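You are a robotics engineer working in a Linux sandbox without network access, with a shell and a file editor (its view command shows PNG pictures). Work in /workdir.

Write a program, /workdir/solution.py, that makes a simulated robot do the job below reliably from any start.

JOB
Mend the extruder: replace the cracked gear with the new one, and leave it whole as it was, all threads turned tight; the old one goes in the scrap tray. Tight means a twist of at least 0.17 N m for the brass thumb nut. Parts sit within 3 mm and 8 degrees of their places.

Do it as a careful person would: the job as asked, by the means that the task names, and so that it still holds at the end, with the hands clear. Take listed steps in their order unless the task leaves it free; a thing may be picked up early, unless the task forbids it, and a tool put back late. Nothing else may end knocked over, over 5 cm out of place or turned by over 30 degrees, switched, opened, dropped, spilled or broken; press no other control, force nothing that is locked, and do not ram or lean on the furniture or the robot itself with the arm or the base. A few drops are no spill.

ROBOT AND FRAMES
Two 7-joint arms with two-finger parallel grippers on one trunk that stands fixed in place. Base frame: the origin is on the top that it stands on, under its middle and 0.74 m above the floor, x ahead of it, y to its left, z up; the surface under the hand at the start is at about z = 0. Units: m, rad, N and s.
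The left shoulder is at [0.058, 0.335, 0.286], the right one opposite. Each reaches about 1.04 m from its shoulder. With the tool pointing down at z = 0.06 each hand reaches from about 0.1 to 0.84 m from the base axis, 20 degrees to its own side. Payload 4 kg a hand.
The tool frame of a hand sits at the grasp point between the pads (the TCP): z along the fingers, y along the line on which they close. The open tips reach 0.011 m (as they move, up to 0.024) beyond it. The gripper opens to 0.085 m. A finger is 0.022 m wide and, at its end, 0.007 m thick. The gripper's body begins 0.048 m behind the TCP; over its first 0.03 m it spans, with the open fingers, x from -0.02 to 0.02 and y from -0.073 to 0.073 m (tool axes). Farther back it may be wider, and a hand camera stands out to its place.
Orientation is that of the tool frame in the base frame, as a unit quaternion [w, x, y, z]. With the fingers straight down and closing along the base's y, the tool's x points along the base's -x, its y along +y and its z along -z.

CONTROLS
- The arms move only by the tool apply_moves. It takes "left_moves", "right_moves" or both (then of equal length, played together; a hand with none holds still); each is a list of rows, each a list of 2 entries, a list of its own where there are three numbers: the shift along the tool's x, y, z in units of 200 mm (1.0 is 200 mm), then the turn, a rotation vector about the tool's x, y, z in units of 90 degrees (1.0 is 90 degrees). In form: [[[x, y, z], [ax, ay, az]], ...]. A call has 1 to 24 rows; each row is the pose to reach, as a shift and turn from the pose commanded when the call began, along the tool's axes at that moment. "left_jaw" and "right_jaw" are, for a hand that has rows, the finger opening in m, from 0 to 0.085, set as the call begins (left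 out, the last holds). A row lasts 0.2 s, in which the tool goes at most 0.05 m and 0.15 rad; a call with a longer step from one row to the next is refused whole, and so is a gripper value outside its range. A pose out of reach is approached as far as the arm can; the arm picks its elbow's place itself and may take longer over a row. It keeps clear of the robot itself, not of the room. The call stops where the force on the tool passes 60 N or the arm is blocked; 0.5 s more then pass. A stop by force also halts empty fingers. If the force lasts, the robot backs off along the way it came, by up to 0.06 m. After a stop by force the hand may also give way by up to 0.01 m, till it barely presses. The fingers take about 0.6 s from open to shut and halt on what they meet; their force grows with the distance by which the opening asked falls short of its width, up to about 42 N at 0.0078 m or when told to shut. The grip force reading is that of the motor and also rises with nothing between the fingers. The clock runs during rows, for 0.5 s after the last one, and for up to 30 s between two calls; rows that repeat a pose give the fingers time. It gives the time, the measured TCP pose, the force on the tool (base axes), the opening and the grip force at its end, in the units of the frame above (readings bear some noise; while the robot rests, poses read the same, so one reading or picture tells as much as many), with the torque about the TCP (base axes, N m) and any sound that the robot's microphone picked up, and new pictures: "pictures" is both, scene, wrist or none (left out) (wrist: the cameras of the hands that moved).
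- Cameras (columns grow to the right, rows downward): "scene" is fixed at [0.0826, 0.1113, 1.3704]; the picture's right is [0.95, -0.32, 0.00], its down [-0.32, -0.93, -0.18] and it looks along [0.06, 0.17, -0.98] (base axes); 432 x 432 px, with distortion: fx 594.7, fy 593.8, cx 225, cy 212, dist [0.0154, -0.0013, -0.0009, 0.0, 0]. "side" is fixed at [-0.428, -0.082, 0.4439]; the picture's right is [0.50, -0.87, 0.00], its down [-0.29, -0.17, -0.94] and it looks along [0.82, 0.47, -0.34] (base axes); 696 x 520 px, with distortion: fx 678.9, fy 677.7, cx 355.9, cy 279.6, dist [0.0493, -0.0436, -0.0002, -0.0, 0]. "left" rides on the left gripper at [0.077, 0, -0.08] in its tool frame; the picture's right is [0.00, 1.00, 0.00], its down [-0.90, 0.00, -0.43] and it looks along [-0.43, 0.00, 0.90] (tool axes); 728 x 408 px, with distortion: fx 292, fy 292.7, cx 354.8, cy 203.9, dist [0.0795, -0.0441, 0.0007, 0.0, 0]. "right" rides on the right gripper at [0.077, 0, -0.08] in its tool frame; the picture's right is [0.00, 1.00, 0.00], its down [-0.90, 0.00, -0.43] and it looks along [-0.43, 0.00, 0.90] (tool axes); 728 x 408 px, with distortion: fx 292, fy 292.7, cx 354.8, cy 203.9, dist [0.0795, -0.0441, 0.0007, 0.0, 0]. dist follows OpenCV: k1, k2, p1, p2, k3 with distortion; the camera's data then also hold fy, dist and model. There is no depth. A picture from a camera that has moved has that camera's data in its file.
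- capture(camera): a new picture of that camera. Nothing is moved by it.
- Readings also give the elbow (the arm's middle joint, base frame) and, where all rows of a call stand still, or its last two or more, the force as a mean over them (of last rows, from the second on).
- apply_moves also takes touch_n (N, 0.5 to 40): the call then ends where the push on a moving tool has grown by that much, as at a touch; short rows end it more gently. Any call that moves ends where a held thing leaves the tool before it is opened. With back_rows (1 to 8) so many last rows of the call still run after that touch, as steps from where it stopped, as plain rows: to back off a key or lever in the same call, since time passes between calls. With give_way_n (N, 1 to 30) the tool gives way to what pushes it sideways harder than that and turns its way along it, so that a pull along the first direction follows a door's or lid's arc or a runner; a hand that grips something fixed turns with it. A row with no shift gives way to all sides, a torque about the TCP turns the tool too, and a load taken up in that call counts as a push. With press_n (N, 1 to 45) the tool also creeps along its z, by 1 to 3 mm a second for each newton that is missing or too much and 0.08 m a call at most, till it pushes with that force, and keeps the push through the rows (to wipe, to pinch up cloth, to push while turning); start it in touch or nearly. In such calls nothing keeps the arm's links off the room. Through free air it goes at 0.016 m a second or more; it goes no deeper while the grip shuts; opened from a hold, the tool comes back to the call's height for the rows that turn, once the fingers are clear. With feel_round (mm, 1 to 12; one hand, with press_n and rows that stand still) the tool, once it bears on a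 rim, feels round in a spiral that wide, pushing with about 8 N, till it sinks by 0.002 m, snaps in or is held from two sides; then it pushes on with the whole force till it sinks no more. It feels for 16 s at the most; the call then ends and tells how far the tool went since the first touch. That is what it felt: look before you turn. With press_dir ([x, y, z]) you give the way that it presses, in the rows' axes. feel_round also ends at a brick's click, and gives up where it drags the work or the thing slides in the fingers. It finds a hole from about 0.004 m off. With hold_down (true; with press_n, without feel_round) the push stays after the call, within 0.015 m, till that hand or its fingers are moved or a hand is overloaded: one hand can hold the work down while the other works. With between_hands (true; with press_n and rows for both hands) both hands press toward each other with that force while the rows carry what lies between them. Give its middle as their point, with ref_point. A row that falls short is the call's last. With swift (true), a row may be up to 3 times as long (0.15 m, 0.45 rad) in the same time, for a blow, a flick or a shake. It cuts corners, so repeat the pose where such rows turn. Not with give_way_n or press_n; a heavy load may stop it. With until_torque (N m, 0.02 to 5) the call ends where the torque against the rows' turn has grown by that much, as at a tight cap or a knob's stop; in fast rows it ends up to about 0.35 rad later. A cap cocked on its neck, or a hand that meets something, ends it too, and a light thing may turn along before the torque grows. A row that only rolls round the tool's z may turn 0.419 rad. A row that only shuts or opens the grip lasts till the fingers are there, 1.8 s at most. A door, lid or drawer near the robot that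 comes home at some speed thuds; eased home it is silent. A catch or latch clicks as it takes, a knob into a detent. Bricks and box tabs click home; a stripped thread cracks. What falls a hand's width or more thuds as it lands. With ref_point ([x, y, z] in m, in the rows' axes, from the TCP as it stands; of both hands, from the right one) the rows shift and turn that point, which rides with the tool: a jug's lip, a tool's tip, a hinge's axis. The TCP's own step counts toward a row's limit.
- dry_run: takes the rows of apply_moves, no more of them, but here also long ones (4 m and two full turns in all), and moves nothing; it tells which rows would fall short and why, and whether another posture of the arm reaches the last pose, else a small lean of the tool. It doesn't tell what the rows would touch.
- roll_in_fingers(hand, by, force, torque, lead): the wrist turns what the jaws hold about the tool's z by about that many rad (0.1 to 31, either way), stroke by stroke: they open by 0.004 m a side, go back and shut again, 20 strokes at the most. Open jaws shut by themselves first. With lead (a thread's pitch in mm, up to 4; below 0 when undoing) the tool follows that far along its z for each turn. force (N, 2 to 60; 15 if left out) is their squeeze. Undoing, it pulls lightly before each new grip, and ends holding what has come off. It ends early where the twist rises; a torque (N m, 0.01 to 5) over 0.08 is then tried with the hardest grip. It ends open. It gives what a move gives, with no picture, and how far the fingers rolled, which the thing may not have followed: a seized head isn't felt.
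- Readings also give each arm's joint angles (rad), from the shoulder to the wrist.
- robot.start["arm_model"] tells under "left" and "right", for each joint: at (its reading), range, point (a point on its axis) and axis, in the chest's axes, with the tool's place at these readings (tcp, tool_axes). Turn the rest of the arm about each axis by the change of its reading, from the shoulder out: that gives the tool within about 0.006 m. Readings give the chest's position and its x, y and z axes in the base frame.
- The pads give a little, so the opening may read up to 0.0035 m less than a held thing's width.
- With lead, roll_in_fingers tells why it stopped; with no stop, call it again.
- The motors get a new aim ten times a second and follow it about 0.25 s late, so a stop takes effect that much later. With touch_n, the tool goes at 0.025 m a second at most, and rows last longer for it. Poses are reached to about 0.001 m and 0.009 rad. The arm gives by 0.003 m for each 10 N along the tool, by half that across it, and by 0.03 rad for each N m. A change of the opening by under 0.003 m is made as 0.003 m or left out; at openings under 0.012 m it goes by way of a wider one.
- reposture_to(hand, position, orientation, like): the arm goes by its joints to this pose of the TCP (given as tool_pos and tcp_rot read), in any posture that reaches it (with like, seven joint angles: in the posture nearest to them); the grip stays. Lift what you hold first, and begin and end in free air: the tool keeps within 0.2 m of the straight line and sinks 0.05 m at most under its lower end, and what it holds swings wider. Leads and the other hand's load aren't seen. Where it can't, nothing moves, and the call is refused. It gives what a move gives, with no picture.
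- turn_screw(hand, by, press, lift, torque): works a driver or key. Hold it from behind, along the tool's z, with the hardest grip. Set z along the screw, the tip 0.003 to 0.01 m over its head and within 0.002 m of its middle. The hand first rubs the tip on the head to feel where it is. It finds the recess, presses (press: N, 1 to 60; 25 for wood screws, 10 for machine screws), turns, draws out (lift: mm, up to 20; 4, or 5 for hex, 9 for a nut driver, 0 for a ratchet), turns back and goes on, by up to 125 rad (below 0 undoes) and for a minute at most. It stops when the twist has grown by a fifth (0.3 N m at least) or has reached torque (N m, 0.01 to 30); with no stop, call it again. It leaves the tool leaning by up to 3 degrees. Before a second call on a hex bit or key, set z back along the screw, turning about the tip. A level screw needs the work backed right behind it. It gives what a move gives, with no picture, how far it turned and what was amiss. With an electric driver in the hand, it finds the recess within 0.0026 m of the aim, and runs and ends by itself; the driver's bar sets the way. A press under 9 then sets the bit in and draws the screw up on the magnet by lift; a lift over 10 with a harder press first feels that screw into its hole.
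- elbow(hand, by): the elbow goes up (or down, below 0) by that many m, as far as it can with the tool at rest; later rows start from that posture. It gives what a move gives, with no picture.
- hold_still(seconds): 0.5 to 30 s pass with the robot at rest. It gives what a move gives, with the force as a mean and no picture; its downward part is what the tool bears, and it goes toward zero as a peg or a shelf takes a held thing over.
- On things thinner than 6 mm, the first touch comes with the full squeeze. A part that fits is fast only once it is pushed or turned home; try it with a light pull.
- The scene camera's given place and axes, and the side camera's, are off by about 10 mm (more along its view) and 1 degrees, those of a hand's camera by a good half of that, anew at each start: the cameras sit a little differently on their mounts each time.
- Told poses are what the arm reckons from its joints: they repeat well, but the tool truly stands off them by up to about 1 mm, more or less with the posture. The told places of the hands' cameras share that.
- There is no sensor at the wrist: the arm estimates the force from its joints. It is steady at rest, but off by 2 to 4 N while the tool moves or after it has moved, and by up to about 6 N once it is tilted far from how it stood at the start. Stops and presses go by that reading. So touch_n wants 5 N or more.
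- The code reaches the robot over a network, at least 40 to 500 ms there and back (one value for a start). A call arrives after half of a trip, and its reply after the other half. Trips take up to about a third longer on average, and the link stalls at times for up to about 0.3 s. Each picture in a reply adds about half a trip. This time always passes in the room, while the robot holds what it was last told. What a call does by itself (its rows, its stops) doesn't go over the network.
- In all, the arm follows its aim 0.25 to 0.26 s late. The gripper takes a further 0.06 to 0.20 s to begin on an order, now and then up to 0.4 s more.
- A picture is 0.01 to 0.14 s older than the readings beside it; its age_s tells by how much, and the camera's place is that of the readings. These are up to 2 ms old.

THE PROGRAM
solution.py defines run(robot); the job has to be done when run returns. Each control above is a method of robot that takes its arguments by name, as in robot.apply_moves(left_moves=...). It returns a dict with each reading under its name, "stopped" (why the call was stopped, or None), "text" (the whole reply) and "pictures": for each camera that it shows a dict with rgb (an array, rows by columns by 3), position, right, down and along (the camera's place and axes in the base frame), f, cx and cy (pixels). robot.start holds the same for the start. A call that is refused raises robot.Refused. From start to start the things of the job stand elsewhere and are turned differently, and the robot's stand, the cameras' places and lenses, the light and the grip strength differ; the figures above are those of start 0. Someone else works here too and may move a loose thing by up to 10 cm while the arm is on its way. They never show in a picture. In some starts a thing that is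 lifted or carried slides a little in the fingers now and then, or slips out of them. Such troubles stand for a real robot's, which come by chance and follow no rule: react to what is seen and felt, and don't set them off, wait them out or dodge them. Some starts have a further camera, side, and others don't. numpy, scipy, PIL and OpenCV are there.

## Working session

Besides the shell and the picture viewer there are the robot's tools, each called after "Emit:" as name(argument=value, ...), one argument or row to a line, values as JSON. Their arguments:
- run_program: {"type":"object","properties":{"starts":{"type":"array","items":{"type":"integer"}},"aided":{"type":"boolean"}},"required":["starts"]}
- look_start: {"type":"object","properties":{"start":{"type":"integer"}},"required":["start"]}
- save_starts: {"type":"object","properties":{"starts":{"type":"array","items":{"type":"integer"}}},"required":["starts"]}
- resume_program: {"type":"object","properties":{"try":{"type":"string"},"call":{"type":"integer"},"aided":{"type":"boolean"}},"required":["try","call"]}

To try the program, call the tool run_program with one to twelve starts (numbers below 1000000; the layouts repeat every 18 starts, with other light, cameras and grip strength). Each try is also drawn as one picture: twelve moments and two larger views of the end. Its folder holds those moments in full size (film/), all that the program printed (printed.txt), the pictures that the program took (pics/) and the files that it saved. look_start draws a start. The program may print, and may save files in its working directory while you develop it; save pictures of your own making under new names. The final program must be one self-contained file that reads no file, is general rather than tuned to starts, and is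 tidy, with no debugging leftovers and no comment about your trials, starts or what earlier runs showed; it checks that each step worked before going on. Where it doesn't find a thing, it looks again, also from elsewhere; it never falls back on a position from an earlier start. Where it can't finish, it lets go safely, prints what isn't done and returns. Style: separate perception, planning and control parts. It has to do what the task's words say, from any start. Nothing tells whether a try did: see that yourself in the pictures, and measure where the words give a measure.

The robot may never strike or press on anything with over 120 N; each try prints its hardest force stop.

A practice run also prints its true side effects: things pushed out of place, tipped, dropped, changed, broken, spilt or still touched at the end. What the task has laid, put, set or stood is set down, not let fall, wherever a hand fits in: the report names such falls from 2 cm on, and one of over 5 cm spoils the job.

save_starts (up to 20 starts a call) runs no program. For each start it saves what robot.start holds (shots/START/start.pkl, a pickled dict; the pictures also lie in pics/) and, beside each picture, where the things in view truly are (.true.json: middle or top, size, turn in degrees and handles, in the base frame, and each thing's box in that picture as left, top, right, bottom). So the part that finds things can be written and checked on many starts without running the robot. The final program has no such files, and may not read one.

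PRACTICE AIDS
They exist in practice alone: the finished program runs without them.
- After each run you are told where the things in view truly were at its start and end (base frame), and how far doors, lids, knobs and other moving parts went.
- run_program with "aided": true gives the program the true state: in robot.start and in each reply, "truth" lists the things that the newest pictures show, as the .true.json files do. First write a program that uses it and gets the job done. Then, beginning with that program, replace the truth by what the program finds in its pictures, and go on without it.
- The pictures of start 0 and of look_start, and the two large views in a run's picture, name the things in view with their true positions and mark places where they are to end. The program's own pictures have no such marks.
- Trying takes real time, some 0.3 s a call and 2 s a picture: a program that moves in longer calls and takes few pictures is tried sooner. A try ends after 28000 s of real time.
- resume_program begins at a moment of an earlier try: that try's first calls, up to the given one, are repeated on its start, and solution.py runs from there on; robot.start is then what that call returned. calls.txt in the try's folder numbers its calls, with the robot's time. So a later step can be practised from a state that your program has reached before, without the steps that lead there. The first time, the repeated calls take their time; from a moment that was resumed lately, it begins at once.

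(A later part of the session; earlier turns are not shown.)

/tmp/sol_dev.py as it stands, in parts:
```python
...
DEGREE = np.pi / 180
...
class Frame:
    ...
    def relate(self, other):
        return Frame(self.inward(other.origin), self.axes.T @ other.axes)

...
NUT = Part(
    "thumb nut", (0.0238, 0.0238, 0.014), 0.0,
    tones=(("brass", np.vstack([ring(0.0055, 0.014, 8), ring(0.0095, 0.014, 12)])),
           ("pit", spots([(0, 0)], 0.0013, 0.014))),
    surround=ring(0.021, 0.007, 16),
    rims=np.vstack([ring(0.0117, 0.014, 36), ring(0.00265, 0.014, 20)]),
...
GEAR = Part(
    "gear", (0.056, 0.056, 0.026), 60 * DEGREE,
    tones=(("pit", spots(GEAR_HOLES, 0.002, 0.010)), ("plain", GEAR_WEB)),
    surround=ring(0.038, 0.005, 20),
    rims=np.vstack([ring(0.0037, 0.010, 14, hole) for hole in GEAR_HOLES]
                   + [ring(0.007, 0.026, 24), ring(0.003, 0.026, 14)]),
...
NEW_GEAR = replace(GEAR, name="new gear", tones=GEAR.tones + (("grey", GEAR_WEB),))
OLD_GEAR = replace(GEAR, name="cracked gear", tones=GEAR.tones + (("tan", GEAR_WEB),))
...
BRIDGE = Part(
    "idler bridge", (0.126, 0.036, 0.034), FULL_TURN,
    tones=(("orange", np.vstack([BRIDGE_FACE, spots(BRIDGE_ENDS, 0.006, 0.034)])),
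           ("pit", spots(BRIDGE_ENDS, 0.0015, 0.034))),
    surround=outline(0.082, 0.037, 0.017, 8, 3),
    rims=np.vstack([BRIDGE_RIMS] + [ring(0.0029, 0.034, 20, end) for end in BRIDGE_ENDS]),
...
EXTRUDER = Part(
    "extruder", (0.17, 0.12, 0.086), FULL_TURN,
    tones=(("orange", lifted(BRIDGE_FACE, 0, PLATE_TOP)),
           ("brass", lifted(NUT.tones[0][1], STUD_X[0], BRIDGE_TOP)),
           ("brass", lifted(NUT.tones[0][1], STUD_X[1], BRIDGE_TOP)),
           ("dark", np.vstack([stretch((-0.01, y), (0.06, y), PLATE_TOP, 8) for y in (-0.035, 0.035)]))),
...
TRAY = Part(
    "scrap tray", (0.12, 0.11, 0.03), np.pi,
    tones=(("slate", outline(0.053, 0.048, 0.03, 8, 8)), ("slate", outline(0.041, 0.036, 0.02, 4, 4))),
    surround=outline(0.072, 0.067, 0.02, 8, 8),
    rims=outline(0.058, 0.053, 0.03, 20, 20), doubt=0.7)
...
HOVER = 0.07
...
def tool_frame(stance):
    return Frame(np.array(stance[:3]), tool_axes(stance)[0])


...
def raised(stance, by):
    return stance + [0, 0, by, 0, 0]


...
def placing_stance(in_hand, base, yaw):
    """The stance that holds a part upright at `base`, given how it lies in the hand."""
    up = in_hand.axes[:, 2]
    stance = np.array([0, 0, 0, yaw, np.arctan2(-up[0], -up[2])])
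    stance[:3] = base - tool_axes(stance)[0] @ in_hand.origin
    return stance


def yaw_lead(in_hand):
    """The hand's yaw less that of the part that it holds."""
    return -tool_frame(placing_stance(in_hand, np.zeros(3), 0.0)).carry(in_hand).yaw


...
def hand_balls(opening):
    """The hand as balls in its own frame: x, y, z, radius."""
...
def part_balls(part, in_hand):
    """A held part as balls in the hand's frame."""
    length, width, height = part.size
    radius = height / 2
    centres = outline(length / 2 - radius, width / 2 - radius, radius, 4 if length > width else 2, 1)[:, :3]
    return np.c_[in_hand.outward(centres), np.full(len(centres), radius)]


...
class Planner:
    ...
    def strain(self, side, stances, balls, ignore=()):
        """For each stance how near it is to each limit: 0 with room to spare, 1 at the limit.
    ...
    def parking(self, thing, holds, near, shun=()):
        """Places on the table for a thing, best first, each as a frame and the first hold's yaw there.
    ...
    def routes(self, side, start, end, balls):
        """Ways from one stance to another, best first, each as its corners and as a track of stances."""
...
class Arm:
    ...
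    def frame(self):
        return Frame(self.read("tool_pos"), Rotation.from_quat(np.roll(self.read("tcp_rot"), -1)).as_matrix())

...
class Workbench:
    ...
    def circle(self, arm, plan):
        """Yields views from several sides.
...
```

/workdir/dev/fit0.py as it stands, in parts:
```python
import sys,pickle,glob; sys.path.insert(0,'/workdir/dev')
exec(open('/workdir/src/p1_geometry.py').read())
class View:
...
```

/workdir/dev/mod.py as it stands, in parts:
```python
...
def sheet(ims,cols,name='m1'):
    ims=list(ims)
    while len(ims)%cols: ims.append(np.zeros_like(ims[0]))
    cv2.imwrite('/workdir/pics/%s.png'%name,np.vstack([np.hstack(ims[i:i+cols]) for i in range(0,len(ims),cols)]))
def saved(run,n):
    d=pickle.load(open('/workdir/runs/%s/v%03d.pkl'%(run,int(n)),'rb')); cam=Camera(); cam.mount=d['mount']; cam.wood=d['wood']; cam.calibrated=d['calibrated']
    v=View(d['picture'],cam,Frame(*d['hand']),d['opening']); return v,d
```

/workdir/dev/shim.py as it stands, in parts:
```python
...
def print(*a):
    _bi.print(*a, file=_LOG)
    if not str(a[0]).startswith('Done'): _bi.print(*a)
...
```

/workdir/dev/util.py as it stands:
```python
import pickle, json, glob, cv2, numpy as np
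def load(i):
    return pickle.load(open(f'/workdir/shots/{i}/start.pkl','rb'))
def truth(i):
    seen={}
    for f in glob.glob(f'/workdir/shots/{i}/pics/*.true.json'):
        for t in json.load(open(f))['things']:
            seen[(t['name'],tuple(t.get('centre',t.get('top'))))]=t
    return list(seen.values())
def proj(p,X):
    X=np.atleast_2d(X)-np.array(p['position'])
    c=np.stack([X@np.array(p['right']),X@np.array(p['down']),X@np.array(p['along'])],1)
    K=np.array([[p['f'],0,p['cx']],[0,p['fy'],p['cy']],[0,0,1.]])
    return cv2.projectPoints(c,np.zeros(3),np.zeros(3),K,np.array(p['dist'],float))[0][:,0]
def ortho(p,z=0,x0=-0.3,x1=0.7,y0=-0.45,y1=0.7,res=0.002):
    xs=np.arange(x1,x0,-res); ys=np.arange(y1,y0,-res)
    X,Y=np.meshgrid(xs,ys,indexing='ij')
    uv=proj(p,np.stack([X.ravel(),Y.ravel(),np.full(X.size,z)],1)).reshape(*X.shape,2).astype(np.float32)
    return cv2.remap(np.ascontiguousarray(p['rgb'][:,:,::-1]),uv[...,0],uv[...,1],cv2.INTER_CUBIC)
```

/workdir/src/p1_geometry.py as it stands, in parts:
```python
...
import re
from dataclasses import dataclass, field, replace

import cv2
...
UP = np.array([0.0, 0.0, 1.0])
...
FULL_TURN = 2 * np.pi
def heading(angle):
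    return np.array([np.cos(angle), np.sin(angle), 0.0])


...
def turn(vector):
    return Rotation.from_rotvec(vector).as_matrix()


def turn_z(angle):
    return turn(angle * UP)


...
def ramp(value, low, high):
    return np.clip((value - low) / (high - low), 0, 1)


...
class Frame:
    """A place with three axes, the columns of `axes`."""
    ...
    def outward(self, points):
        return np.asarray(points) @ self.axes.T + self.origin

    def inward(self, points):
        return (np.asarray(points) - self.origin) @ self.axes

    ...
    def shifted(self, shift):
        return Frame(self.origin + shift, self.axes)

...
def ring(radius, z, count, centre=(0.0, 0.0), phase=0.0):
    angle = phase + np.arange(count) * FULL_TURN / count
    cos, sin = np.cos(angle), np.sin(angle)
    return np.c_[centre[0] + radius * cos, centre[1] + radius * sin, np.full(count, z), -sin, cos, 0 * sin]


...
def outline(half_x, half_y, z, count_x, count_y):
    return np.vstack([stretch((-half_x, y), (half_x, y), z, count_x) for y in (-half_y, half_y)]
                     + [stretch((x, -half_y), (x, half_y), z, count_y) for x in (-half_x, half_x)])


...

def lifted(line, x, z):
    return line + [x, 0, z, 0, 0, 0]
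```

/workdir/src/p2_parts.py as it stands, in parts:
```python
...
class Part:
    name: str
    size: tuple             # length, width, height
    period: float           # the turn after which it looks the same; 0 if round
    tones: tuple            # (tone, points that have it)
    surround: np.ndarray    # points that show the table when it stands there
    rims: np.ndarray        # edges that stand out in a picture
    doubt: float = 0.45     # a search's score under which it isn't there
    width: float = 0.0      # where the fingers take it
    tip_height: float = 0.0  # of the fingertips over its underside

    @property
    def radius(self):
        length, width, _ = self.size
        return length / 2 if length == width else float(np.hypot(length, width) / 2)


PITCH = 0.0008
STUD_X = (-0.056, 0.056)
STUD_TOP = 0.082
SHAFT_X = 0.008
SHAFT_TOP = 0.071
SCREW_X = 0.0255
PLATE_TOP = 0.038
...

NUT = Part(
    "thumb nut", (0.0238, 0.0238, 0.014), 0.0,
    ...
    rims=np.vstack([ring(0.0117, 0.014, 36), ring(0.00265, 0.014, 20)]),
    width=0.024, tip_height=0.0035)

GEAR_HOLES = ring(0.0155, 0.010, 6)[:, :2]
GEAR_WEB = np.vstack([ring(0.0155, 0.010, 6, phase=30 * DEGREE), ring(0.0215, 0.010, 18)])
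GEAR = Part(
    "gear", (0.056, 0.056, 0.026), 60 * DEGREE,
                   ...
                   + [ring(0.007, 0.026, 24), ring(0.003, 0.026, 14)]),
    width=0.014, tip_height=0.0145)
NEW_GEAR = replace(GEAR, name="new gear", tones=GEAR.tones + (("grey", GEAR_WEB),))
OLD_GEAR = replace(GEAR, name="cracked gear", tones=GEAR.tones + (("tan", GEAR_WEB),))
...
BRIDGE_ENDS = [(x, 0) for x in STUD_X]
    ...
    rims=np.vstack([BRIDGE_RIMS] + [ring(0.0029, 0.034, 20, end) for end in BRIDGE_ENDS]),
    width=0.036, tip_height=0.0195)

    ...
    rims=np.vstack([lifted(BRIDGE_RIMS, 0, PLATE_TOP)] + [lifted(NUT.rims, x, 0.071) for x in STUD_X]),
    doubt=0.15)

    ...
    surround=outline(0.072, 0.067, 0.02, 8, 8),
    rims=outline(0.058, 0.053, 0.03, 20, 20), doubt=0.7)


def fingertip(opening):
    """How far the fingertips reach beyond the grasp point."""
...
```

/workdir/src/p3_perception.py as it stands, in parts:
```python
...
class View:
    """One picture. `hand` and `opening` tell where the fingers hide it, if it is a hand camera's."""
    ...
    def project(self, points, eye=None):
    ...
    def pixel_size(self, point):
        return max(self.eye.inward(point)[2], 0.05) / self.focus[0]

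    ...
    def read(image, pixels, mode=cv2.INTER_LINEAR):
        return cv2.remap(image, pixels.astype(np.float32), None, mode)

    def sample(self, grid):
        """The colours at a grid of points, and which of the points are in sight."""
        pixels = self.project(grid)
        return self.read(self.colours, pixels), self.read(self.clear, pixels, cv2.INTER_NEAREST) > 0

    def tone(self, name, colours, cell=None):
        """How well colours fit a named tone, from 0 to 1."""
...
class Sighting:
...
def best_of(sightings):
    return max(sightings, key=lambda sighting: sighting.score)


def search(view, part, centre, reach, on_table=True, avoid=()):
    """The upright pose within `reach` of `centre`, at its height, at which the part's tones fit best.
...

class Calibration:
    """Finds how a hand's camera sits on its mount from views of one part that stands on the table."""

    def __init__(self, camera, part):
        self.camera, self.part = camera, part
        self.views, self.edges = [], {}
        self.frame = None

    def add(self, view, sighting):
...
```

View /workdir/runs/024_start17/film.png

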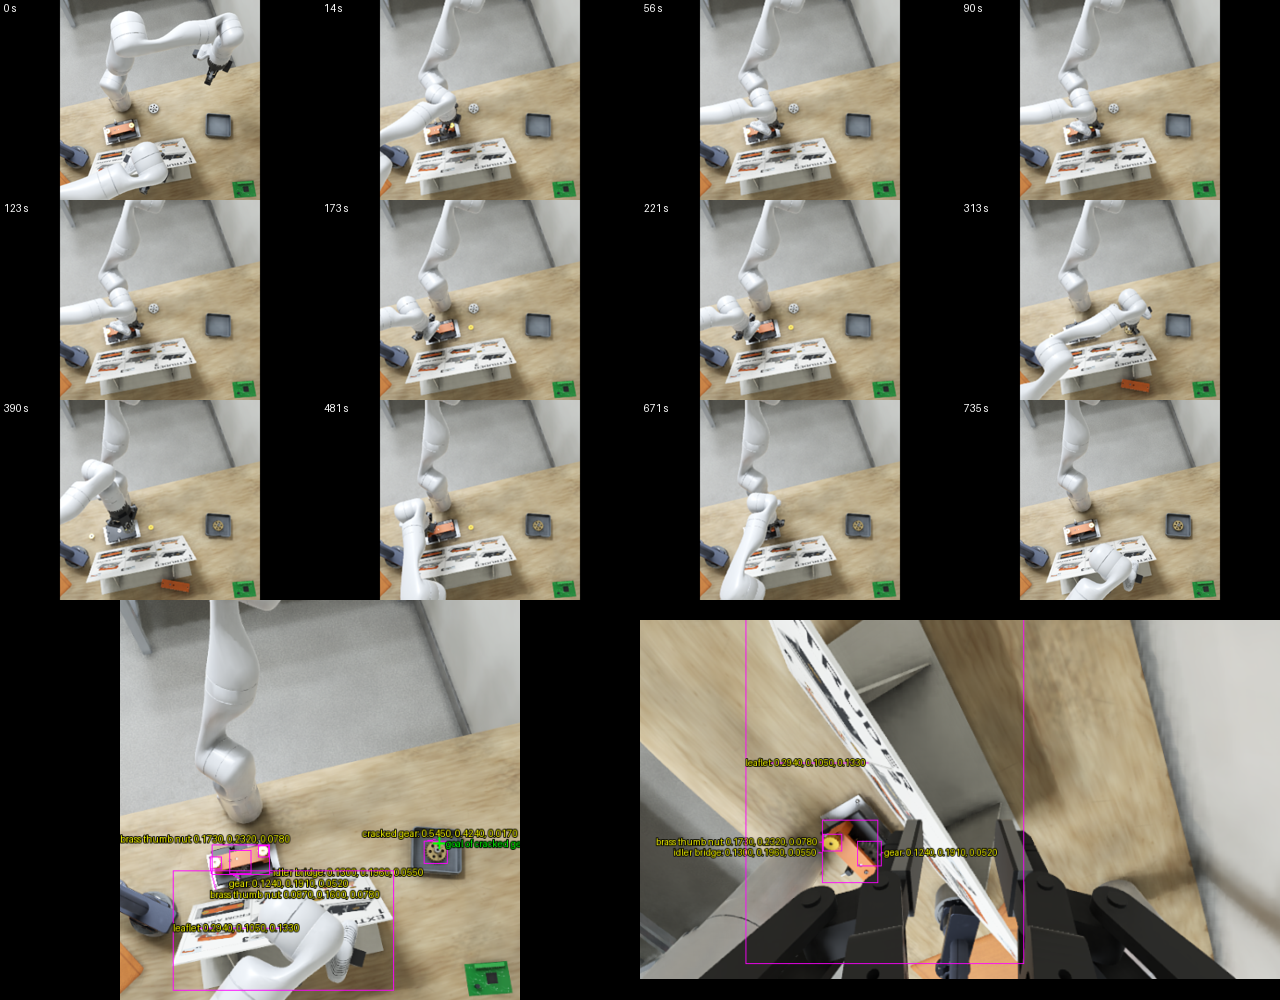

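View /workdir/pics/m1.png

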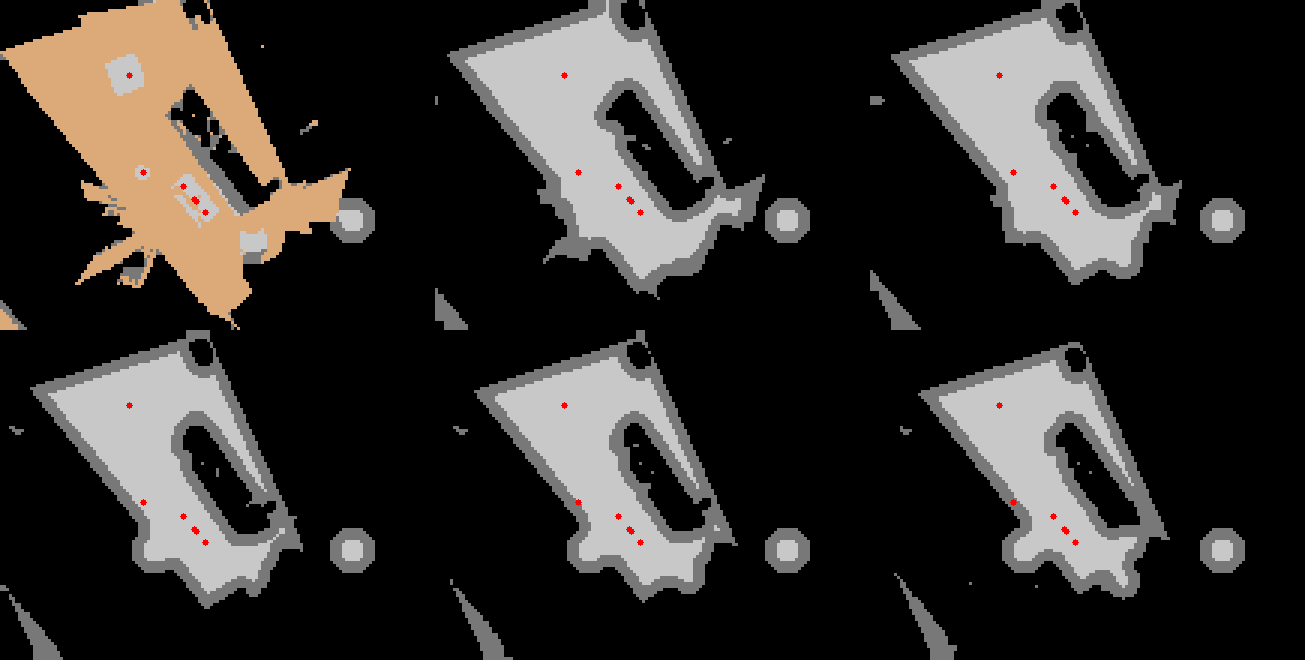

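```bash
cd /workdir && cat >> dev/mod.py <<'EOF'
import gzip
np.set_printoptions(precision=4,suppress=True,linewidth=200)
def thaw(run,step):
    parts={p.name:p for p in (NUT,GEAR,NEW_GEAR,OLD_GEAR,BRIDGE,EXTRUDER,TRAY)}; made={}
    def go(f):
        if f[0]=='part': return parts[f[1]]
        if f[0]=='ref': return made[f[1]]
        if f[0]=='obj':
            cls=getattr(sol_dev,f[1]); o=made[f[2]]=cls() if cls is Space else object.__new__(cls)
            for k,v in f[3].items(): o.__dict__[k]=go(v)
            return o
        if f[0]=='list': return [go(v) for v in f[1]]
        if f[0]=='dict': return {k:go(v) for k,v in f[1].items()}
        return f[1]
    return go(pickle.load(gzip.open('/workdir/runs/%s/state%d.gz'%(run,step))))
EOF
cat > dev/t14.py <<'EOF'
from mod import *
R=thaw('024_start17',3); P=R.planner; arm=R.worker
P.limbs={s:[] for s in R.arms}
start=np.array([0.13,0.1964,0.14,39.3*DEGREE,0]); in_hand=tool_frame(raised(start,-0.0594)).relate(R.bridge.frame)
pl=P.parking(R.bridge,[('right',0,yaw_lead(in_hand))],R.extruder.frame.origin,[])
for f,y in pl[:12]: print(f.origin,f.yaw/DEGREE,y/DEGREE)
pl=P.parking(R.bridge,[('right',0,yaw_lead(in_hand))],R.extruder.frame.origin,[pl[0][0].origin])
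f,y=pl[0]; end=raised(placing_stance(in_hand,f.origin,y),HOVER); print(end)
balls=np.vstack([hand_balls(.036),part_balls(BRIDGE,in_hand)])
r,t=P.routes('right',start,end,balls)[0]
print(np.array(r)); print(np.c_[t,P.strain('right',t,balls)])
EOF
cd dev && python t14.py; grep -n "^123\|^ *123" ../runs/024_start17/calls.txt | cut -c1-300
```

```text
[0.5297 0.1165 0.    ] 180.0 -0.03921877011619408
[0.4897 0.0965 0.    ] -165.00000000000003 14.960781229883795
[0.4897 0.0965 0.    ] 15.000000000000002 194.9607812298838
[0.5297 0.1165 0.    ] 0.0 179.96078122988376
[0.3897 0.0365 0.    ] -150.00000000000003 29.96078122988379
[0.4297 0.0565 0.    ] -165.00000000000003 14.960781229883775
[0.4697 0.0765 0.    ] -165.00000000000003 14.960781229883713
[0.4297 0.0565 0.    ] 15.000000000000002 194.96078122988376
[0.3897 0.0365 0.    ] -165.00000000000003 14.960781229883706
[0.4697 0.0765 0.    ] 15.000000000000002 194.96078122988376
[0.3897 0.0365 0.    ] 15.000000000000002 194.96078122988376
[0.4497 0.0765 0.    ] -165.00000000000003 14.960781229883795
[0.39   0.0364 0.1126 0.5229 0.    ]
[[0.13   0.1964 0.34   0.6859 0.    ]
 [0.39   0.0364 0.34   0.5229 0.    ]
 [0.39   0.0364 0.1126 0.5229 0.    ]]
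[[0.13   0.1964 0.165  0.6859 0.     0.     0.     0.     0.     0.    ]
 [0.13   0.1964 0.19   0.6859 0.     0.     0.     0.     0.     0.    ]
 [0.13   0.1964 0.215  0.6859 0.     0.     0.     0.     0.     0.    ]
 [0.13   0.1964 0.24   0.6859 0.     0.     0.     0.     0.     0.    ]
 [0.13   0.1964 0.265  0.6859 0.     0.     0.     0.     0.     0.    ]
 [0.13   0.1964 0.29   0.6859 0.     0.     0.     0.     0.     0.    ]
 [0.13   0.1964 0.315  0.6859 0.     0.     0.     0.     0.     0.    ]
 [0.13   0.1964 0.34   0.6859 0.     0.     0.     0.     0.     0.    ]
 [0.15   0.1841 0.34   0.6734 0.     0.     0.     0.     0.     0.    ]
 [0.17   0.1718 0.34   0.6608 0.     0.     0.     0.     0.     0.    ]
 [0.19   0.1595 0.34   0.6483 0.     0.     0.     0.     0.     0.    ]
 [0.21   0.1472 0.34   0.6358 0.     0.     0.     0.     0.     0.2501]
 [0.23   0.1348 0.34   0.6232 0.     0.     0.     0.     0.     0.8246]
 [0.25   0.1225 0.34   0.6107 0.     0.     0.     0.     0.     1.2023]
 [0.27   0.1102 0.34   0.5981 0.     0.     0.     0.     0.     1.2533]
 [0.29   0.0979 0.34   0.5856 0.     0.     0.     0.     0.     1.2533]
 [0.31   0.0856 0.34   0.5731 0.     0.     0.     0.     0.     1.2533]
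 [0.33   0.0733 0.34   0.5605 0.     0.     0.     0.     0.     1.2533]
 [0.35   0.061  0.34   0.548  0.     0.     0.     0.     0.     1.2256]
 [0.37   0.0487 0.34   0.5355 0.     0.     0.     0.     0.     0.8339]
 [0.39   0.0364 0.34   0.5229 0.     0.     0.     0.     0.     0.2823]
 [0.39   0.0364 0.3173 0.5229 0.     0.     0.     0.     0.     0.516 ]
 [0.39   0.0364 0.2945 0.5229 0.     0.     0.     0.     0.     0.8051]
 [0.39   0.0364 0.2718 0.5229 0.     0.     0.     0.     0.     1.072 ]
 [0.39   0.0364 0.249  0.5229 0.     0.     0.     0.     0.     1.2548]
 [0.39   0.0364 0.2263 0.5229 0.     0.     0.     0.     0.     1.4532]
 [0.39   0.0364 0.2036 0.5229 0.     0.     0.     0.     0.     1.4532]
 [0.39   0.0364 0.1808 0.5229 0.     0.     0.     0.     0.     1.4532]
 [0.39   0.0364 0.1581 0.5229 0.     0.     0.     0.     0.     1.449 ]
 [0.39   0.0364 0.1353 0.5229 0.     0.     0.     0.     0.     1.4027]
 [0.39   0.0364 0.1126 0.5229 0.     0.     0.     0.     0.     1.266 ]]
123:123 279.7 s apply_moves
```

```bash
cd /workdir && grep -H "reach 0.13" runs/024_*/log.txt runs/018_*/printed.txt | grep -v scrap | cut -c1-150; for a in "13 158 168" "25 163 173" "25 226 233" "25 371 380" "25 391 399"; do set -- $a; echo "--- $1"; python dev/lg.py 024_start$1 $2 $3 | grep -v "^ search" | sed 's/ q7 [-0-9.]*//; s/ F\[[^]]*\]//' | cut -c1-150; done
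```

```text
runs/024_start10/log.txt:   search thumb nut reach 0.13 score 1.00 [0.3439 0.2614 0.    ] 
runs/024_start2/log.txt:   search thumb nut reach 0.13 score 0.34 [0.2164 0.1711 0.    ] 
--- 13
#158 t319.1 r go<grasp<fetch n2 p[0.2776 0.3344 0.0641] y72.4 l-0.1 o0.0256 g0
#159 t321.4 r descend<grasp<fetch n5 p[0.277 0.3337 0.0402] y71.9 l-0.1 o0.0256 g0
#160 t322.6 r set_jaw<grasp<fetch n1 j0.0 p[0.278 0.3335 0.0398] y71.9 l0.1 o0.0136 g40
 hold new gear 0.57 moved [0.1 0.8 0. ] in hand [ 1.1 -0.1 39.8] ERR [ 0.3 -0.5 0. ] yaw 0.3 
#162 t323.7 r go<fetch<fetch_for n2 p[0.2775 0.333 0.1105] y72.0 l0.1 o0.0136 g40
#164 t325.8 r go<travel<put_on n10 p[0.1014 0.1926 0.1595] y62.1 l-0.1 o0.0000 g32 STOP row 7: the held thing left the tool
 TROUBLE Dropped the new gear slipped out of the fingers
#167 t327.4 r go<travel<travel_to_any n2 p[0.0931 0.1805 0.1995] y55.3 l-0.2 o0.0000 g32
 locate new gear NONE
--- 25
#163 t383.1 r go<take_nut_off n1 p[0.0876 0.2425 0.118 ] y-39.8 l15.2 o0.0235 g37
#164 t384.5 r take_nut_off n4 p[0.0836 0.2407 0.1185] y-66.4 l14.6 o0.0235 g38
#165 t385.2 r go<take_nut_off n1 p[0.0836 0.2403 0.1386] y-66.3 l14.8 o0.0235 g38
#166 dry travel<set_down<park | right hand would fall short: row 2 (row 2: the arm would meet the other arm; short by 0.01 m and 0.0 rad; another post
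#168 t389.8 r go<travel<set_down n18 p[0.1586 0.1714 0.1384] y76.7 l14.9 o0.0235 g38
#169 t392.3 r go<travel<set_down n18 p[0.1966 0.1341 0.1391] y150.5 l14.8 o0.0000 g30 STOP row 10: the held thing left the tool ['heard: thud']
 TROUBLE Dropped the thumb nut slipped out of the fingers
#171 t393.5 r go<travel<travel_to_any n2 p[0.2126 0.1242 0.2006] y148.2 l0.2 o0.0000 g30
 locate thumb nut 0.68 [0.1949 0.1376 0. ] ERR [-0.1 -0.4 -0. ] yaw 0.0 
=== step 3 begins after call 172
--- 25
#226 t464.4 r go<grasp<fetch n2 p[0.2065 0.0306 0.072 ] y59.6 l-0.1 o0.0469 g0
#227 t466.2 r descend<grasp<fetch n6 p[0.2075 0.0292 0.0429] y60.0 l0.0 o0.0469 g0
#228 t467.5 r set_jaw<grasp<fetch n1 j0.0 p[0.208 0.0288 0.0431] y60.0 l0.3 o0.0361 g38
 hold idler bridge 0.41 moved [ 0.6 -0.1 0. ] in hand [ 1. 0.6 43.1] ERR [ 0.7 -0.7 -0. ] yaw -0.1 
#230 t468.8 r go<fetch<fetch_for n2 p[0.2075 0.029 0.1135] y60.0 l0.1 o0.0152 g3 STOP row 2: the held thing left the tool
 TROUBLE Dropped the idler bridge slipped out of the fingers
#233 t470.8 r go<travel<travel_to_any n3 p[0.1995 0.0174 0.2003] y52.5 l0.1 o0.0000 g30
--- 25
#371 t772.2 r go<grasp<fetch n2 p[0.228 0.1902 0.0529] y146.9 l-0.2 o0.0348 g0
#372 t773.7 r descend<grasp<fetch n5 p[0.2287 0.1897 0.0277] y146.9 l0.2 o0.0348 g0
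#373 t775.1 r set_jaw<grasp<fetch n1 j0.0 p[0.2286 0.1897 0.0277] y146.9 l0.5 o0.0240 g38
 hold thumb nut 0.65 moved [-0.1 0. 0. ] in hand [ 0.7 -0.1 27.7] ERR [0.3 0. 0. ] yaw 0.0 
#375 t776.2 r go<fetch<fetch_for n2 p[0.2285 0.1892 0.0983] y146.9 l0.3 o0.0147 g3
 TROUBLE Dropped the thumb nut slipped out of the fingers
#377 t776.9 r go<travel<travel_to_any n3 p[0.2286 0.1893 0.0993] y146.9 l0.2 o0.0000 g30 STOP row 1: the held thing left the tool
 TROUBLE Blocked the right hand was held up (stopped in row 1 (right hand): the held thing left the tool; the commanded pose is now the measured one)
#379 t778.5 r go<travel<travel_to_any n3 p[0.2382 0.1781 0.2001] y131.9 l-0.3 o0.0000 g31
 locate thumb nut 0.71 [0.2271 0.1899 0. ] ERR [ 1.1 -0.1 0. ] yaw 0.0 
--- 25
 in hand thumb nut 0.57 change [-1.1 1.1 -0.2] tilt 0.1 ERR [2.7 1.2 1.9] yaw 0.0 
#392 t790.2 r go<put_on<put_nut_on n1 p[0.0937 0.1325 0.1168] y43.5 l-0.4 o0.0235 g38
#393 t791.4 r descend<put_on<put_nut_on n4 p[0.0934 0.1332 0.1124] y43.5 l-0.4 o0.0235 g38 STOP row 3: touch
#394 t792.5 r descend<put_on<put_nut_on n3 p[0.0935 0.1331 0.1124] y43.5 l-0.4 o0.0235 g38 STOP row 2: touch
#395 t797.8 r press<feel_down<put_on n2 {'press_n': 8, 'feel_round': 3} p[0.0957 0.1343 0.107 ] y43.6 l0.0 o0.0235 g38 STOP row 2: it sank and bears a
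#396 t805.7 r press<feel_down<put_on n2 {'press_n': 8, 'feel_round': 5} p[0.0955 0.1343 0.1064] y43.2 l-0.8 o0.0235 g38 STOP row 2: it sank and bears 
#397 t806.6 r go<put_on<put_nut_on n1 p[0.0954 0.1341 0.1293] y43.2 l-0.5 o0.0000 g30 STOP row 1: the held thing left the tool
 TROUBLE Dropped the thumb nut slipped out of the fingers
#399 t808.0 r go<travel<travel_to_any n2 p[0.0851 0.1252 0.1999] y40.5 l-0.2 o0.0000 g31
```

```bash
cd /workdir && python dev/lg.py 024_start13 164 191 | grep -E "search|go<" | cut -c1-120; ls runs/024_start13/*.pkl | tail -9 | tr '\n' ' '; ls runs/024_start4/*.pkl | tail -8 | tr '\n' ' '; python - <<'EOF'
import pickle,cv2,numpy as np
ims=[]
for r,n in (('024_start13',168),('024_start13',174),('024_start4',113),('024_start13',137)):
    try: d=pickle.load(open('/workdir/runs/%s/v%03d.pkl'%(r,n),'rb'))
    except Exception as e: print(e); continue
    ims.append(np.asarray(d['picture']['rgb'])[:,:,::-1]); print([ (t['name'],t.get('centre'),t.get('tilt'),t.get('yaw')) for t in d['truth'] or [] if 'gear' in t['name'] or 'nut' in t['name']])
while len(ims)<4: ims.append(ims[0]*0)
cv2.imwrite('/workdir/pics/m1.png',np.vstack([np.hstack(ims[:2]),np.hstack(ims[2:])]))
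EOF
```

```text
#164 t325.8 r go<travel<put_on n10 p[0.1014 0.1926 0.1595] y62.1 l-0.1 o0.0000 g32 F[0.1, 1.7, -0.5] q7 -0.53 STOP row 7
 search new gear reach 0.7 score 0.36 [0.2157 0.2349 0. ] ERR [-4.3 6.9 -2. ] yaw -2.0 (true tilt 143)
#167 t327.4 r go<travel<travel_to_any n2 p[0.0931 0.1805 0.1995] y55.3 l-0.2 o0.0000 g32 F[1.0, 0.8, 0.0] q7 -0.64
 search new gear reach 0.22 score 0.29 [0.2147 0.2304 0. ]
#170 t331.9 r go<retire<hunt n12 p[0.3735 0.0498 0.34 ] y55.5 l0.3 o0.0000 g32 F[1.7, -0.3, 0.1] q7 0.03
 search new gear reach 0.7 score 0.40 [0.2105 0.234 0. ] ERR [-7.5 5. -1. ] yaw 6.0 (true tilt 143)
#173 t337.3 r go<travel<travel_to_any n16 p[0.223 0.2296 0.201 ] y-24.8 l-20.2 o0.0000 g33 F[0.0, 3.7, -1.7] q7 -1.91
 search new gear reach 0.22 score 0.30 [0.2189 0.2237 0. ]
#176 t342.3 r go<travel<travel_to_any n15 p[0.2036 0.3168 0.1992] y93.3 l-10.1 o0.0000 g32 F[0.0, -0.1, -0.3] q7 0.09
 search new gear reach 0.22 score 0.19 [0.255 0.4264 0. ]
#179 t345.6 r go<travel<travel_to_any n10 p[0.0599 0.2063 0.2 ] y110.0 l-29.6 o0.0000 g32 F[-1.1, -1.8, 0.5] q7 0.18
 search new gear reach 0.22 score 0.15 [0.0873 0.2267 0. ]
#182 t348.0 r go<travel<travel_to_any n6 p[0.0146 0.1332 0.1999] y151.9 l-20.3 o0.0000 g32 F[1.0, 0.1, -1.1] q7 0.76
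 search new gear reach 0.22 score 0.12 [0.07 0.24 0. ]
#185 t350.1 r go<travel<travel_to_any n4 p[0.0757 0.0288 0.2009] y144.3 l-0.3 o0.0000 g32 F[-0.4, 2.4, -1.2] q7 0.58
 search new gear reach 0.22 score 0.11 [0.0367 0.0996 0. ]
#188 t356.2 r go<travel<travel_to_any n20 p[0.1151 0.008 0.2 ] y7.9 l-20.5 o0.0000 g32 F[0.5, 1.1, -0.6] q7 -2.04
 search new gear reach 0.22 score 0.25 [0.2134 0.2401 0. ]
#191 t360.5 r go<retire<stand_down n11 p[0.3723 0.0484 0.3407] y7.8 l0.3 o0.0000 g32 F[0.2, 0.3, -0.2] q7 -0.96
runs/024_start13/v157.pkl runs/024_start13/v161.pkl runs/024_start13/v168.pkl runs/024_start13/v174.pkl runs/024_start13/v177.pkl runs/024_start13/v180.pkl runs/024_start13/v183.pkl runs/024_start13/v186.pkl runs/024_start13/v189.pkl runs/024_start4/v103.pkl runs/024_start4/v113.pkl runs/024_start4/v118.pkl runs/024_start4/v121.pkl runs/024_start4/v124.pkl runs/024_start4/v127.pkl runs/024_start4/v130.pkl runs/024_start4/v133.pkl [('gear', [0.218, 0.229, 0.014], 143, 69.0), ('brass thumb nut', [0.186, 0.266, 0.007], 0, -163.0), ('brass thumb nut', [0.188, 0.327, 0.007], 0, -66.0), ('cracked gear', [0.248, 0.466, 0.017], 0, 129.0)]
[('gear', [0.218, 0.229, 0.014], 143, 69.0), ('brass thumb nut', [0.186, 0.266, 0.007], 0, -163.0), ('brass thumb nut', [0.188, 0.327, 0.007], 0, -66.0), ('cracked gear', [0.248, 0.466, 0.017], 0, 129.0)]
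[('gear', [0.322, 0.285, 0.013], 0, -19.0), ('brass thumb nut', [0.185, 0.098, 0.007], 0, 133.0), ('brass thumb nut', [0.242, 0.169, 0.185], 91, -60.0), ('cracked gear', [0.099, 0.194, 0.052], 0, -137.0)]
[Errno 2] No such file or directory: '/workdir/runs/024_start13/v137.pkl'
```

View /workdir/pics/m1.png

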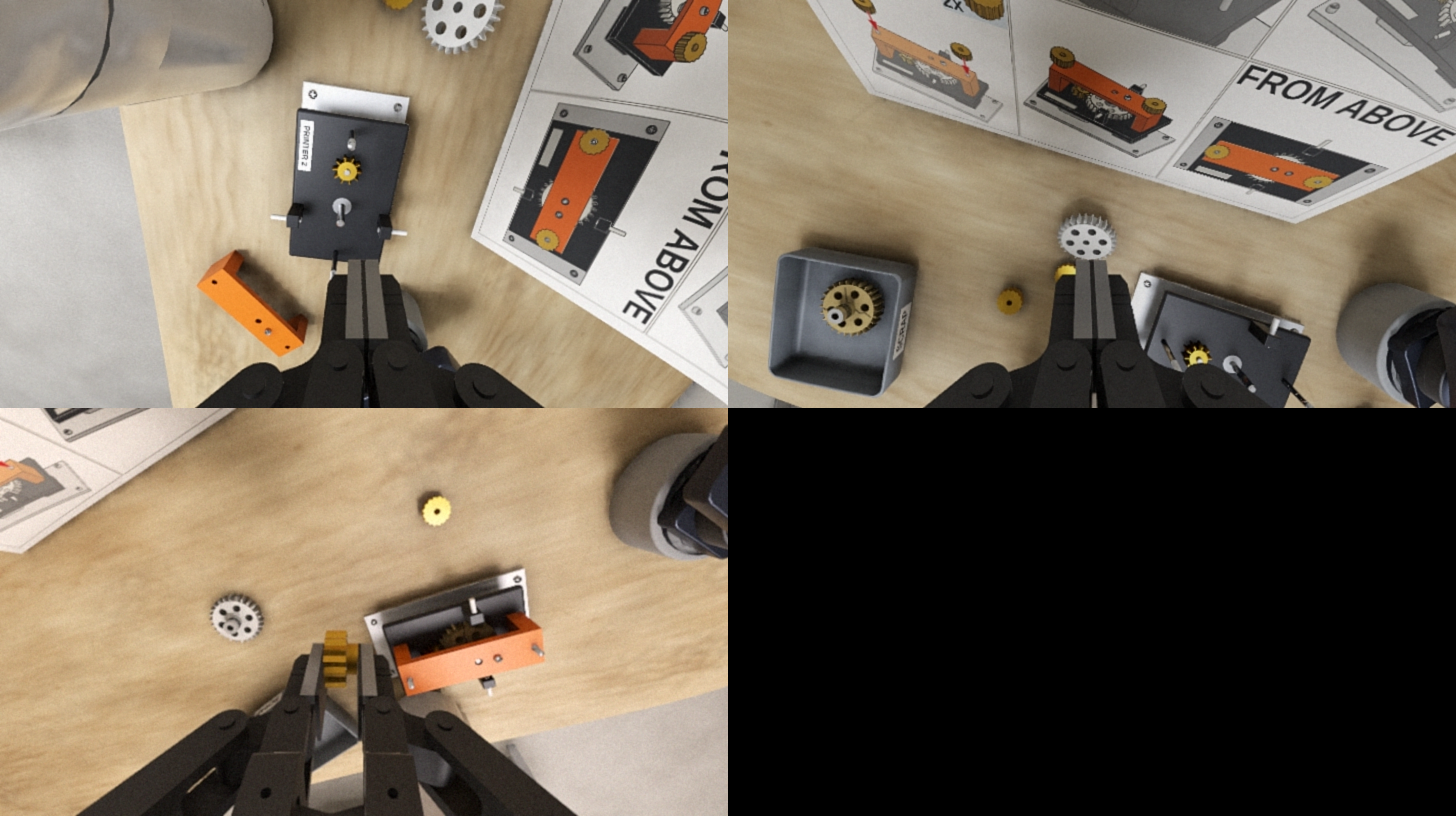

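```bash
cd /workdir && cp -r src src_024
python - <<'EOF'
import re
p='/workdir/src/p1_geometry.py'; s=open(p).read()
s=s.replace('''def lifted(line, x, z):
    return line + [x, 0, z, 0, 0, 0]
''','''def lifted(line, x, z):
    return line + [x, 0, z, 0, 0, 0]


def lattice(xs, ys, zs):
    return np.stack(np.meshgrid(xs, ys, zs, indexing="ij"), -1)


@dataclass(frozen=True)
class Solid:
    """An upright block, or a cylinder if it is as long as it is wide. A hole through it is (x, y, radius)."""
    length: float
    width: float
    bottom: float
    top: float
    centre: tuple = (0.0, 0.0)
    holes: tuple = ()

    @cached_property
    def corners(self):
        if self.length == self.width:
            plan = ring(self.length / 2, 0, 20)[:, :2]
        else:
            plan = np.array(list(itertools.product((-0.5, 0.5), repeat=2))) * [self.length, self.width]
        return np.array([(*point, z) for point in plan + self.centre for z in (self.bottom, self.top)])

    @cached_property
    def mouths(self):
        """The outlines of its holes at the bottom and at the top."""
        return [np.reshape([ring(radius, z, 10, (x, y))[:, :3] for x, y, radius in self.holes], (-1, 10, 3))
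                for z in (self.bottom, self.top)]

    def distance(self, points):
        plan = points[..., :2] - self.centre
        if self.length == self.width:
            level = np.maximum(np.linalg.norm(plan, axis=-1) - self.length / 2, 0)
        else:
            level = np.linalg.norm(np.maximum(np.abs(plan) - [self.length / 2, self.width / 2], 0), axis=-1)
        return np.hypot(level, points[..., 2] - np.clip(points[..., 2], self.bottom, self.top))
''').replace("from dataclasses import dataclass, field, replace\n","from dataclasses import dataclass, replace\nfrom functools import cached_property\n")
open(p,'w').write(s)

p='/workdir/src/p2_parts.py'; s=open(p).read()
s=s.replace('''    rims: np.ndarray        # edges that stand out in a picture
''','''    rims: np.ndarray        # edges that stand out in a picture
    solids: tuple           # what it is made of, the widest first
    colour: str             # its main tone
''').replace('''        return length / 2 if length == width else float(np.hypot(length, width) / 2)
''','''        return length / 2 if length == width else float(np.hypot(length, width) / 2)

    @property
    def middle(self):
        return self.size[2] / 2 * UP

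    def lowest(self, frame):
        return min(frame.outward(solid.corners)[:, 2].min() for solid in self.solids)
''').replace('''    width=0.024, tip_height=0.0035)''','''    solids=(Solid(0.0236, 0.0236, 0.004, 0.014, holes=NUT_BORE), Solid(0.014, 0.014, 0, 0.004, holes=NUT_BORE)),
    colour="brass", width=0.024, tip_height=0.0035)''').replace('''NUT = Part(''','''NUT_BORE = ((0, 0, 0.00265),)
NUT = Part(''').replace('''GEAR = Part(''','''GEAR_BORE = ((0, 0, 0.003),)
GEAR = Part(''',1).replace('''    width=0.014, tip_height=0.0145)''','''    solids=(Solid(0.055, 0.055, 0, 0.010, holes=GEAR_BORE + tuple((x, y, 0.0037) for x, y in GEAR_HOLES)),
            Solid(0.014, 0.014, 0.010, 0.026, holes=GEAR_BORE)),
    colour="tan", width=0.014, tip_height=0.0145)''').replace('''tones=GEAR.tones + (("grey", GEAR_WEB),))''','''tones=GEAR.tones + (("grey", GEAR_WEB),), colour="grey")''').replace('''    width=0.036, tip_height=0.0195)''','''    solids=(Solid(0.126, 0.036, 0.027, 0.034, holes=tuple((x, 0, 0.003) for x in (*STUD_X, SHAFT_X))),
            *[Solid(0.014, 0.036, 0, 0.027, end, ((*end, 0.003),)) for end in BRIDGE_ENDS]),
    colour="orange", width=0.036, tip_height=0.0195)''').replace('''    doubt=0.15)''','''    solids=(Solid(0.17, 0.09, 0, 0.004), Solid(0.132, 0.085, 0, PLATE_TOP), Solid(0.024, 0.024, 0, 0.05, (-0.03, 0)),
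            Solid(0.006, 0.006, 0, SHAFT_TOP, (SHAFT_X, 0)), *[Solid(0.005, 0.005, 0, STUD_TOP, end) for end in BRIDGE_ENDS],
            *[Solid(0.012, 0.03, 0, 0.063, (0.017, y)) for y in (-0.045, 0.045)]),
    colour="dark", doubt=0.15)''').replace('''    rims=outline(0.058, 0.053, 0.03, 20, 20), doubt=0.7)''','''    rims=outline(0.058, 0.053, 0.03, 20, 20),
    solids=(*[Solid(0.12, 0.004, 0, 0.03, (0, y)) for y in (-0.053, 0.053)],
            *[Solid(0.004, 0.11, 0, 0.03, (x, 0)) for x in (-0.058, 0.058)]),
    colour="slate", doubt=0.7)''')
open(p,'w').write(s)

p='/workdir/src/p3_perception.py'; s=open(p).read()
s=s.replace('''class Calibration:''','''class Patch:
    """What a view shows of a part about a point, laid out square to the line of sight."""
    PIT_WEIGHT = 1.5

    def __init__(self, view, part, centre, reach):
        self.part, self.cell = part, min(part.radius / 20, 0.0015)
        eye = view.eye
        self.range = np.linalg.norm(centre - eye.origin)
        towards = Rotation.align_vectors(centre - eye.origin, eye.axes[:, 2])[0].as_matrix()
        self.frame = Frame(eye.origin, towards @ eye.axes)
        self.half, self.play = int((1.15 * part.radius + 0.003) / self.cell), int(reach / self.cell) + 2
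        steps = np.arange(-self.half - self.play, self.half + self.play + 1) * self.cell
        colours, seen = view.sample(self.frame.outward(lattice(steps, steps, self.range)[:, :, 0].swapaxes(0, 1)))
        looks = [view.tone(part.colour, colours), self.PIT_WEIGHT * view.tone("pit", colours, self.cell)]
        self.looks = np.dstack([look * seen for look in looks]).astype(np.float32)

    def cells(self, points):
        local = self.frame.inward(points)
        return local[..., :2] / local[..., 2:] * self.range / self.cell

    def likeness(self, frame):
        """How well the part's outline and holes in this pose match, for each shift across the line of sight."""
        sketch = np.zeros((2 * self.half + 1,) * 2 + (2,), np.float32)
        height = frame.inward(self.frame.origin)[2]

        def corners(points):
            return np.round(8 * (self.cells(frame.outward(points)) + self.half)).astype(np.int32)

        for solid in sorted(self.part.solids, key=lambda solid: -abs(height - np.clip(height, solid.bottom, solid.top))):
            cv2.fillConvexPoly(sketch, cv2.convexHull(corners(solid.corners)), (1, 0), shift=3)
            for mouth in corners(solid.mouths[int(height > solid.top)]):
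                cv2.fillConvexPoly(sketch, mouth, (0.5, self.PIT_WEIGHT), shift=3)
        return cv2.matchTemplate(self.looks, cv2.GaussianBlur(sketch, (0, 0), 0.8), cv2.TM_CCOEFF_NORMED)


def all_postures(part):
    """Axes spread over all the ways in which a part can lie."""
    postures = []
    for tilt in np.arange(0, 181, 18) * DEGREE:
        for side in np.linspace(0, FULL_TURN, int(20 * abs(np.sin(tilt))) + 1, endpoint=False):
            postures += [turn(tilt * heading(side)) @ turn_z(spin)
                         for spin in np.arange(0, min(part.period, np.pi) or 0.1, 15 * DEGREE)]
    return postures


def pose_rater(views, part, centre, extent, step):
    """A function that finds the best place for a part with given axes, its middle within `extent` of `centre`."""
    shifts = lattice(*[np.arange(-round(half / step), round(half / step) + 1) * step for half in extent])
    shifts = shifts.reshape(-1, shifts.shape[2], 3)
    patches = [Patch(view, part, centre, np.linalg.norm(extent)) for view in views]
    offsets = [(patch.cells(centre + shifts) + patch.play).astype(np.float32) for patch in patches]

    def rate(axes):
        frame = Frame(centre - axes @ part.middle, axes)
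        scores = sum(View.read(patch.likeness(frame), offset) for patch, offset in zip(patches, offsets)) / len(views)
        scores = scores * ramp(part.lowest(frame) + shifts[0, :, 2], -0.02, -0.002)
        best = np.unravel_index(scores.argmax(), scores.shape)
        return Sighting(frame.shifted(shifts[best]), float(scores[best]))

    return rate


def find_posture(views, part, place, heights):
    """The pose of a part that may lie in any way, from views from several sides.

    Its middle is near `place`, at about one of the heights."""
    postures, rough = all_postures(part), []
    for height in heights:
        rate = pose_rater(views, part, np.r_[place[:2], height], (0.03, 0.03, 0.016), 0.002)
        rough += [rate(axes) for axes in postures]
    rough.sort(key=lambda sighting: -sighting.score)
    refined = []
    while rough and len(refined) < 5:
        frame = rough[0].frame
        rough = [other for other in rough if frame.relate(other.frame).tilt > 40 * DEGREE]
        rate = pose_rater(views, part, frame.outward(part.middle), (0.005,) * 3, 0.0005)
        best = rate(frame.axes)
        for step in np.array([8, 8, 4, 4, 2, 2]) * DEGREE:
            best = best_of(rate(turn(step * np.array(change)) @ best.frame.axes)
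                           for change in itertools.product((0, -1, 1), repeat=3))
        refined.append(best)
    return best_of(refined)


class Calibration:''')
open(p,'w').write(s)
EOF
cat >> dev/mod.py <<'EOF'
def wire(view,part,frame,size=200):
    c=view.project(frame.outward(part.middle)); h=int(part.radius*1.7/view.pixel_size(frame.origin))+4; k=size/(2*h)
    M=np.float32([[k,0,size/2-k*c[0]],[0,k,size/2-k*c[1]]]); im=cv2.warpAffine(np.clip(view.rgb,0,255).astype(np.uint8)[:,:,::-1],M,(size,size),flags=cv2.INTER_CUBIC)
    hh=frame.inward(view.eye.origin)[2]
    for s in part.solids:
        for pts,col in ((s.corners,(255,0,0)),(s.mouths[int(hh>s.top)].reshape(-1,3),(0,0,255))):
            for u in view.project(frame.outward(pts)): cv2.circle(im,tuple(np.round((u-c)*k+size/2).astype(int).tolist()),1,col,-1)
    return im
EOF
cat > dev/t15.py <<'EOF'
from mod import *
ims=[]
for run,ns,part,place in [('024_start13',(168,174,189),NEW_GEAR,(0.21,0.235)),('023_start12',(23,26,29),NUT,None)]:
    vs=[saved(run,n)[0] for n in ns]
    if place is None:
        v=saved(run,20)[0]; r=search(v,replace(NUT,tones=NUT.tones[:1]),v.hand.origin*[1,1,0],0.2); place=r.frame.origin; print(r.score,place)
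    t=time.time(); s=find_posture(vs,part,np.array(place),[0.015]); print(run,s.score,s.frame.outward(part.middle),s.frame.tilt/DEGREE,part.lowest(s.frame),time.time()-t)
    ims+=[wire(v,part,s.frame) for v in vs]
    for v in vs:
        p=Patch(v,part,s.frame.outward(part.middle),0.004); ims.append(cv2.resize((np.dstack([p.looks[...,0],p.looks[...,0],p.looks[...,1]/1.5])*255).astype(np.uint8),(200,200)))
sheet(ims,6)
EOF
cd dev && python t15.py
```

```text
024_start13 0.7050573229789734 [0.218 0.229 0.015] 140.73004303075473 -1.1254050845767305e-05 4.025293350219727
1.0 [0.1311 0.0881 0.    ]
023_start12 0.6940455436706543 [0.1321 0.0886 0.008 ] 179.99999914622634 0.0009999999999999992 3.4634604454040527
```

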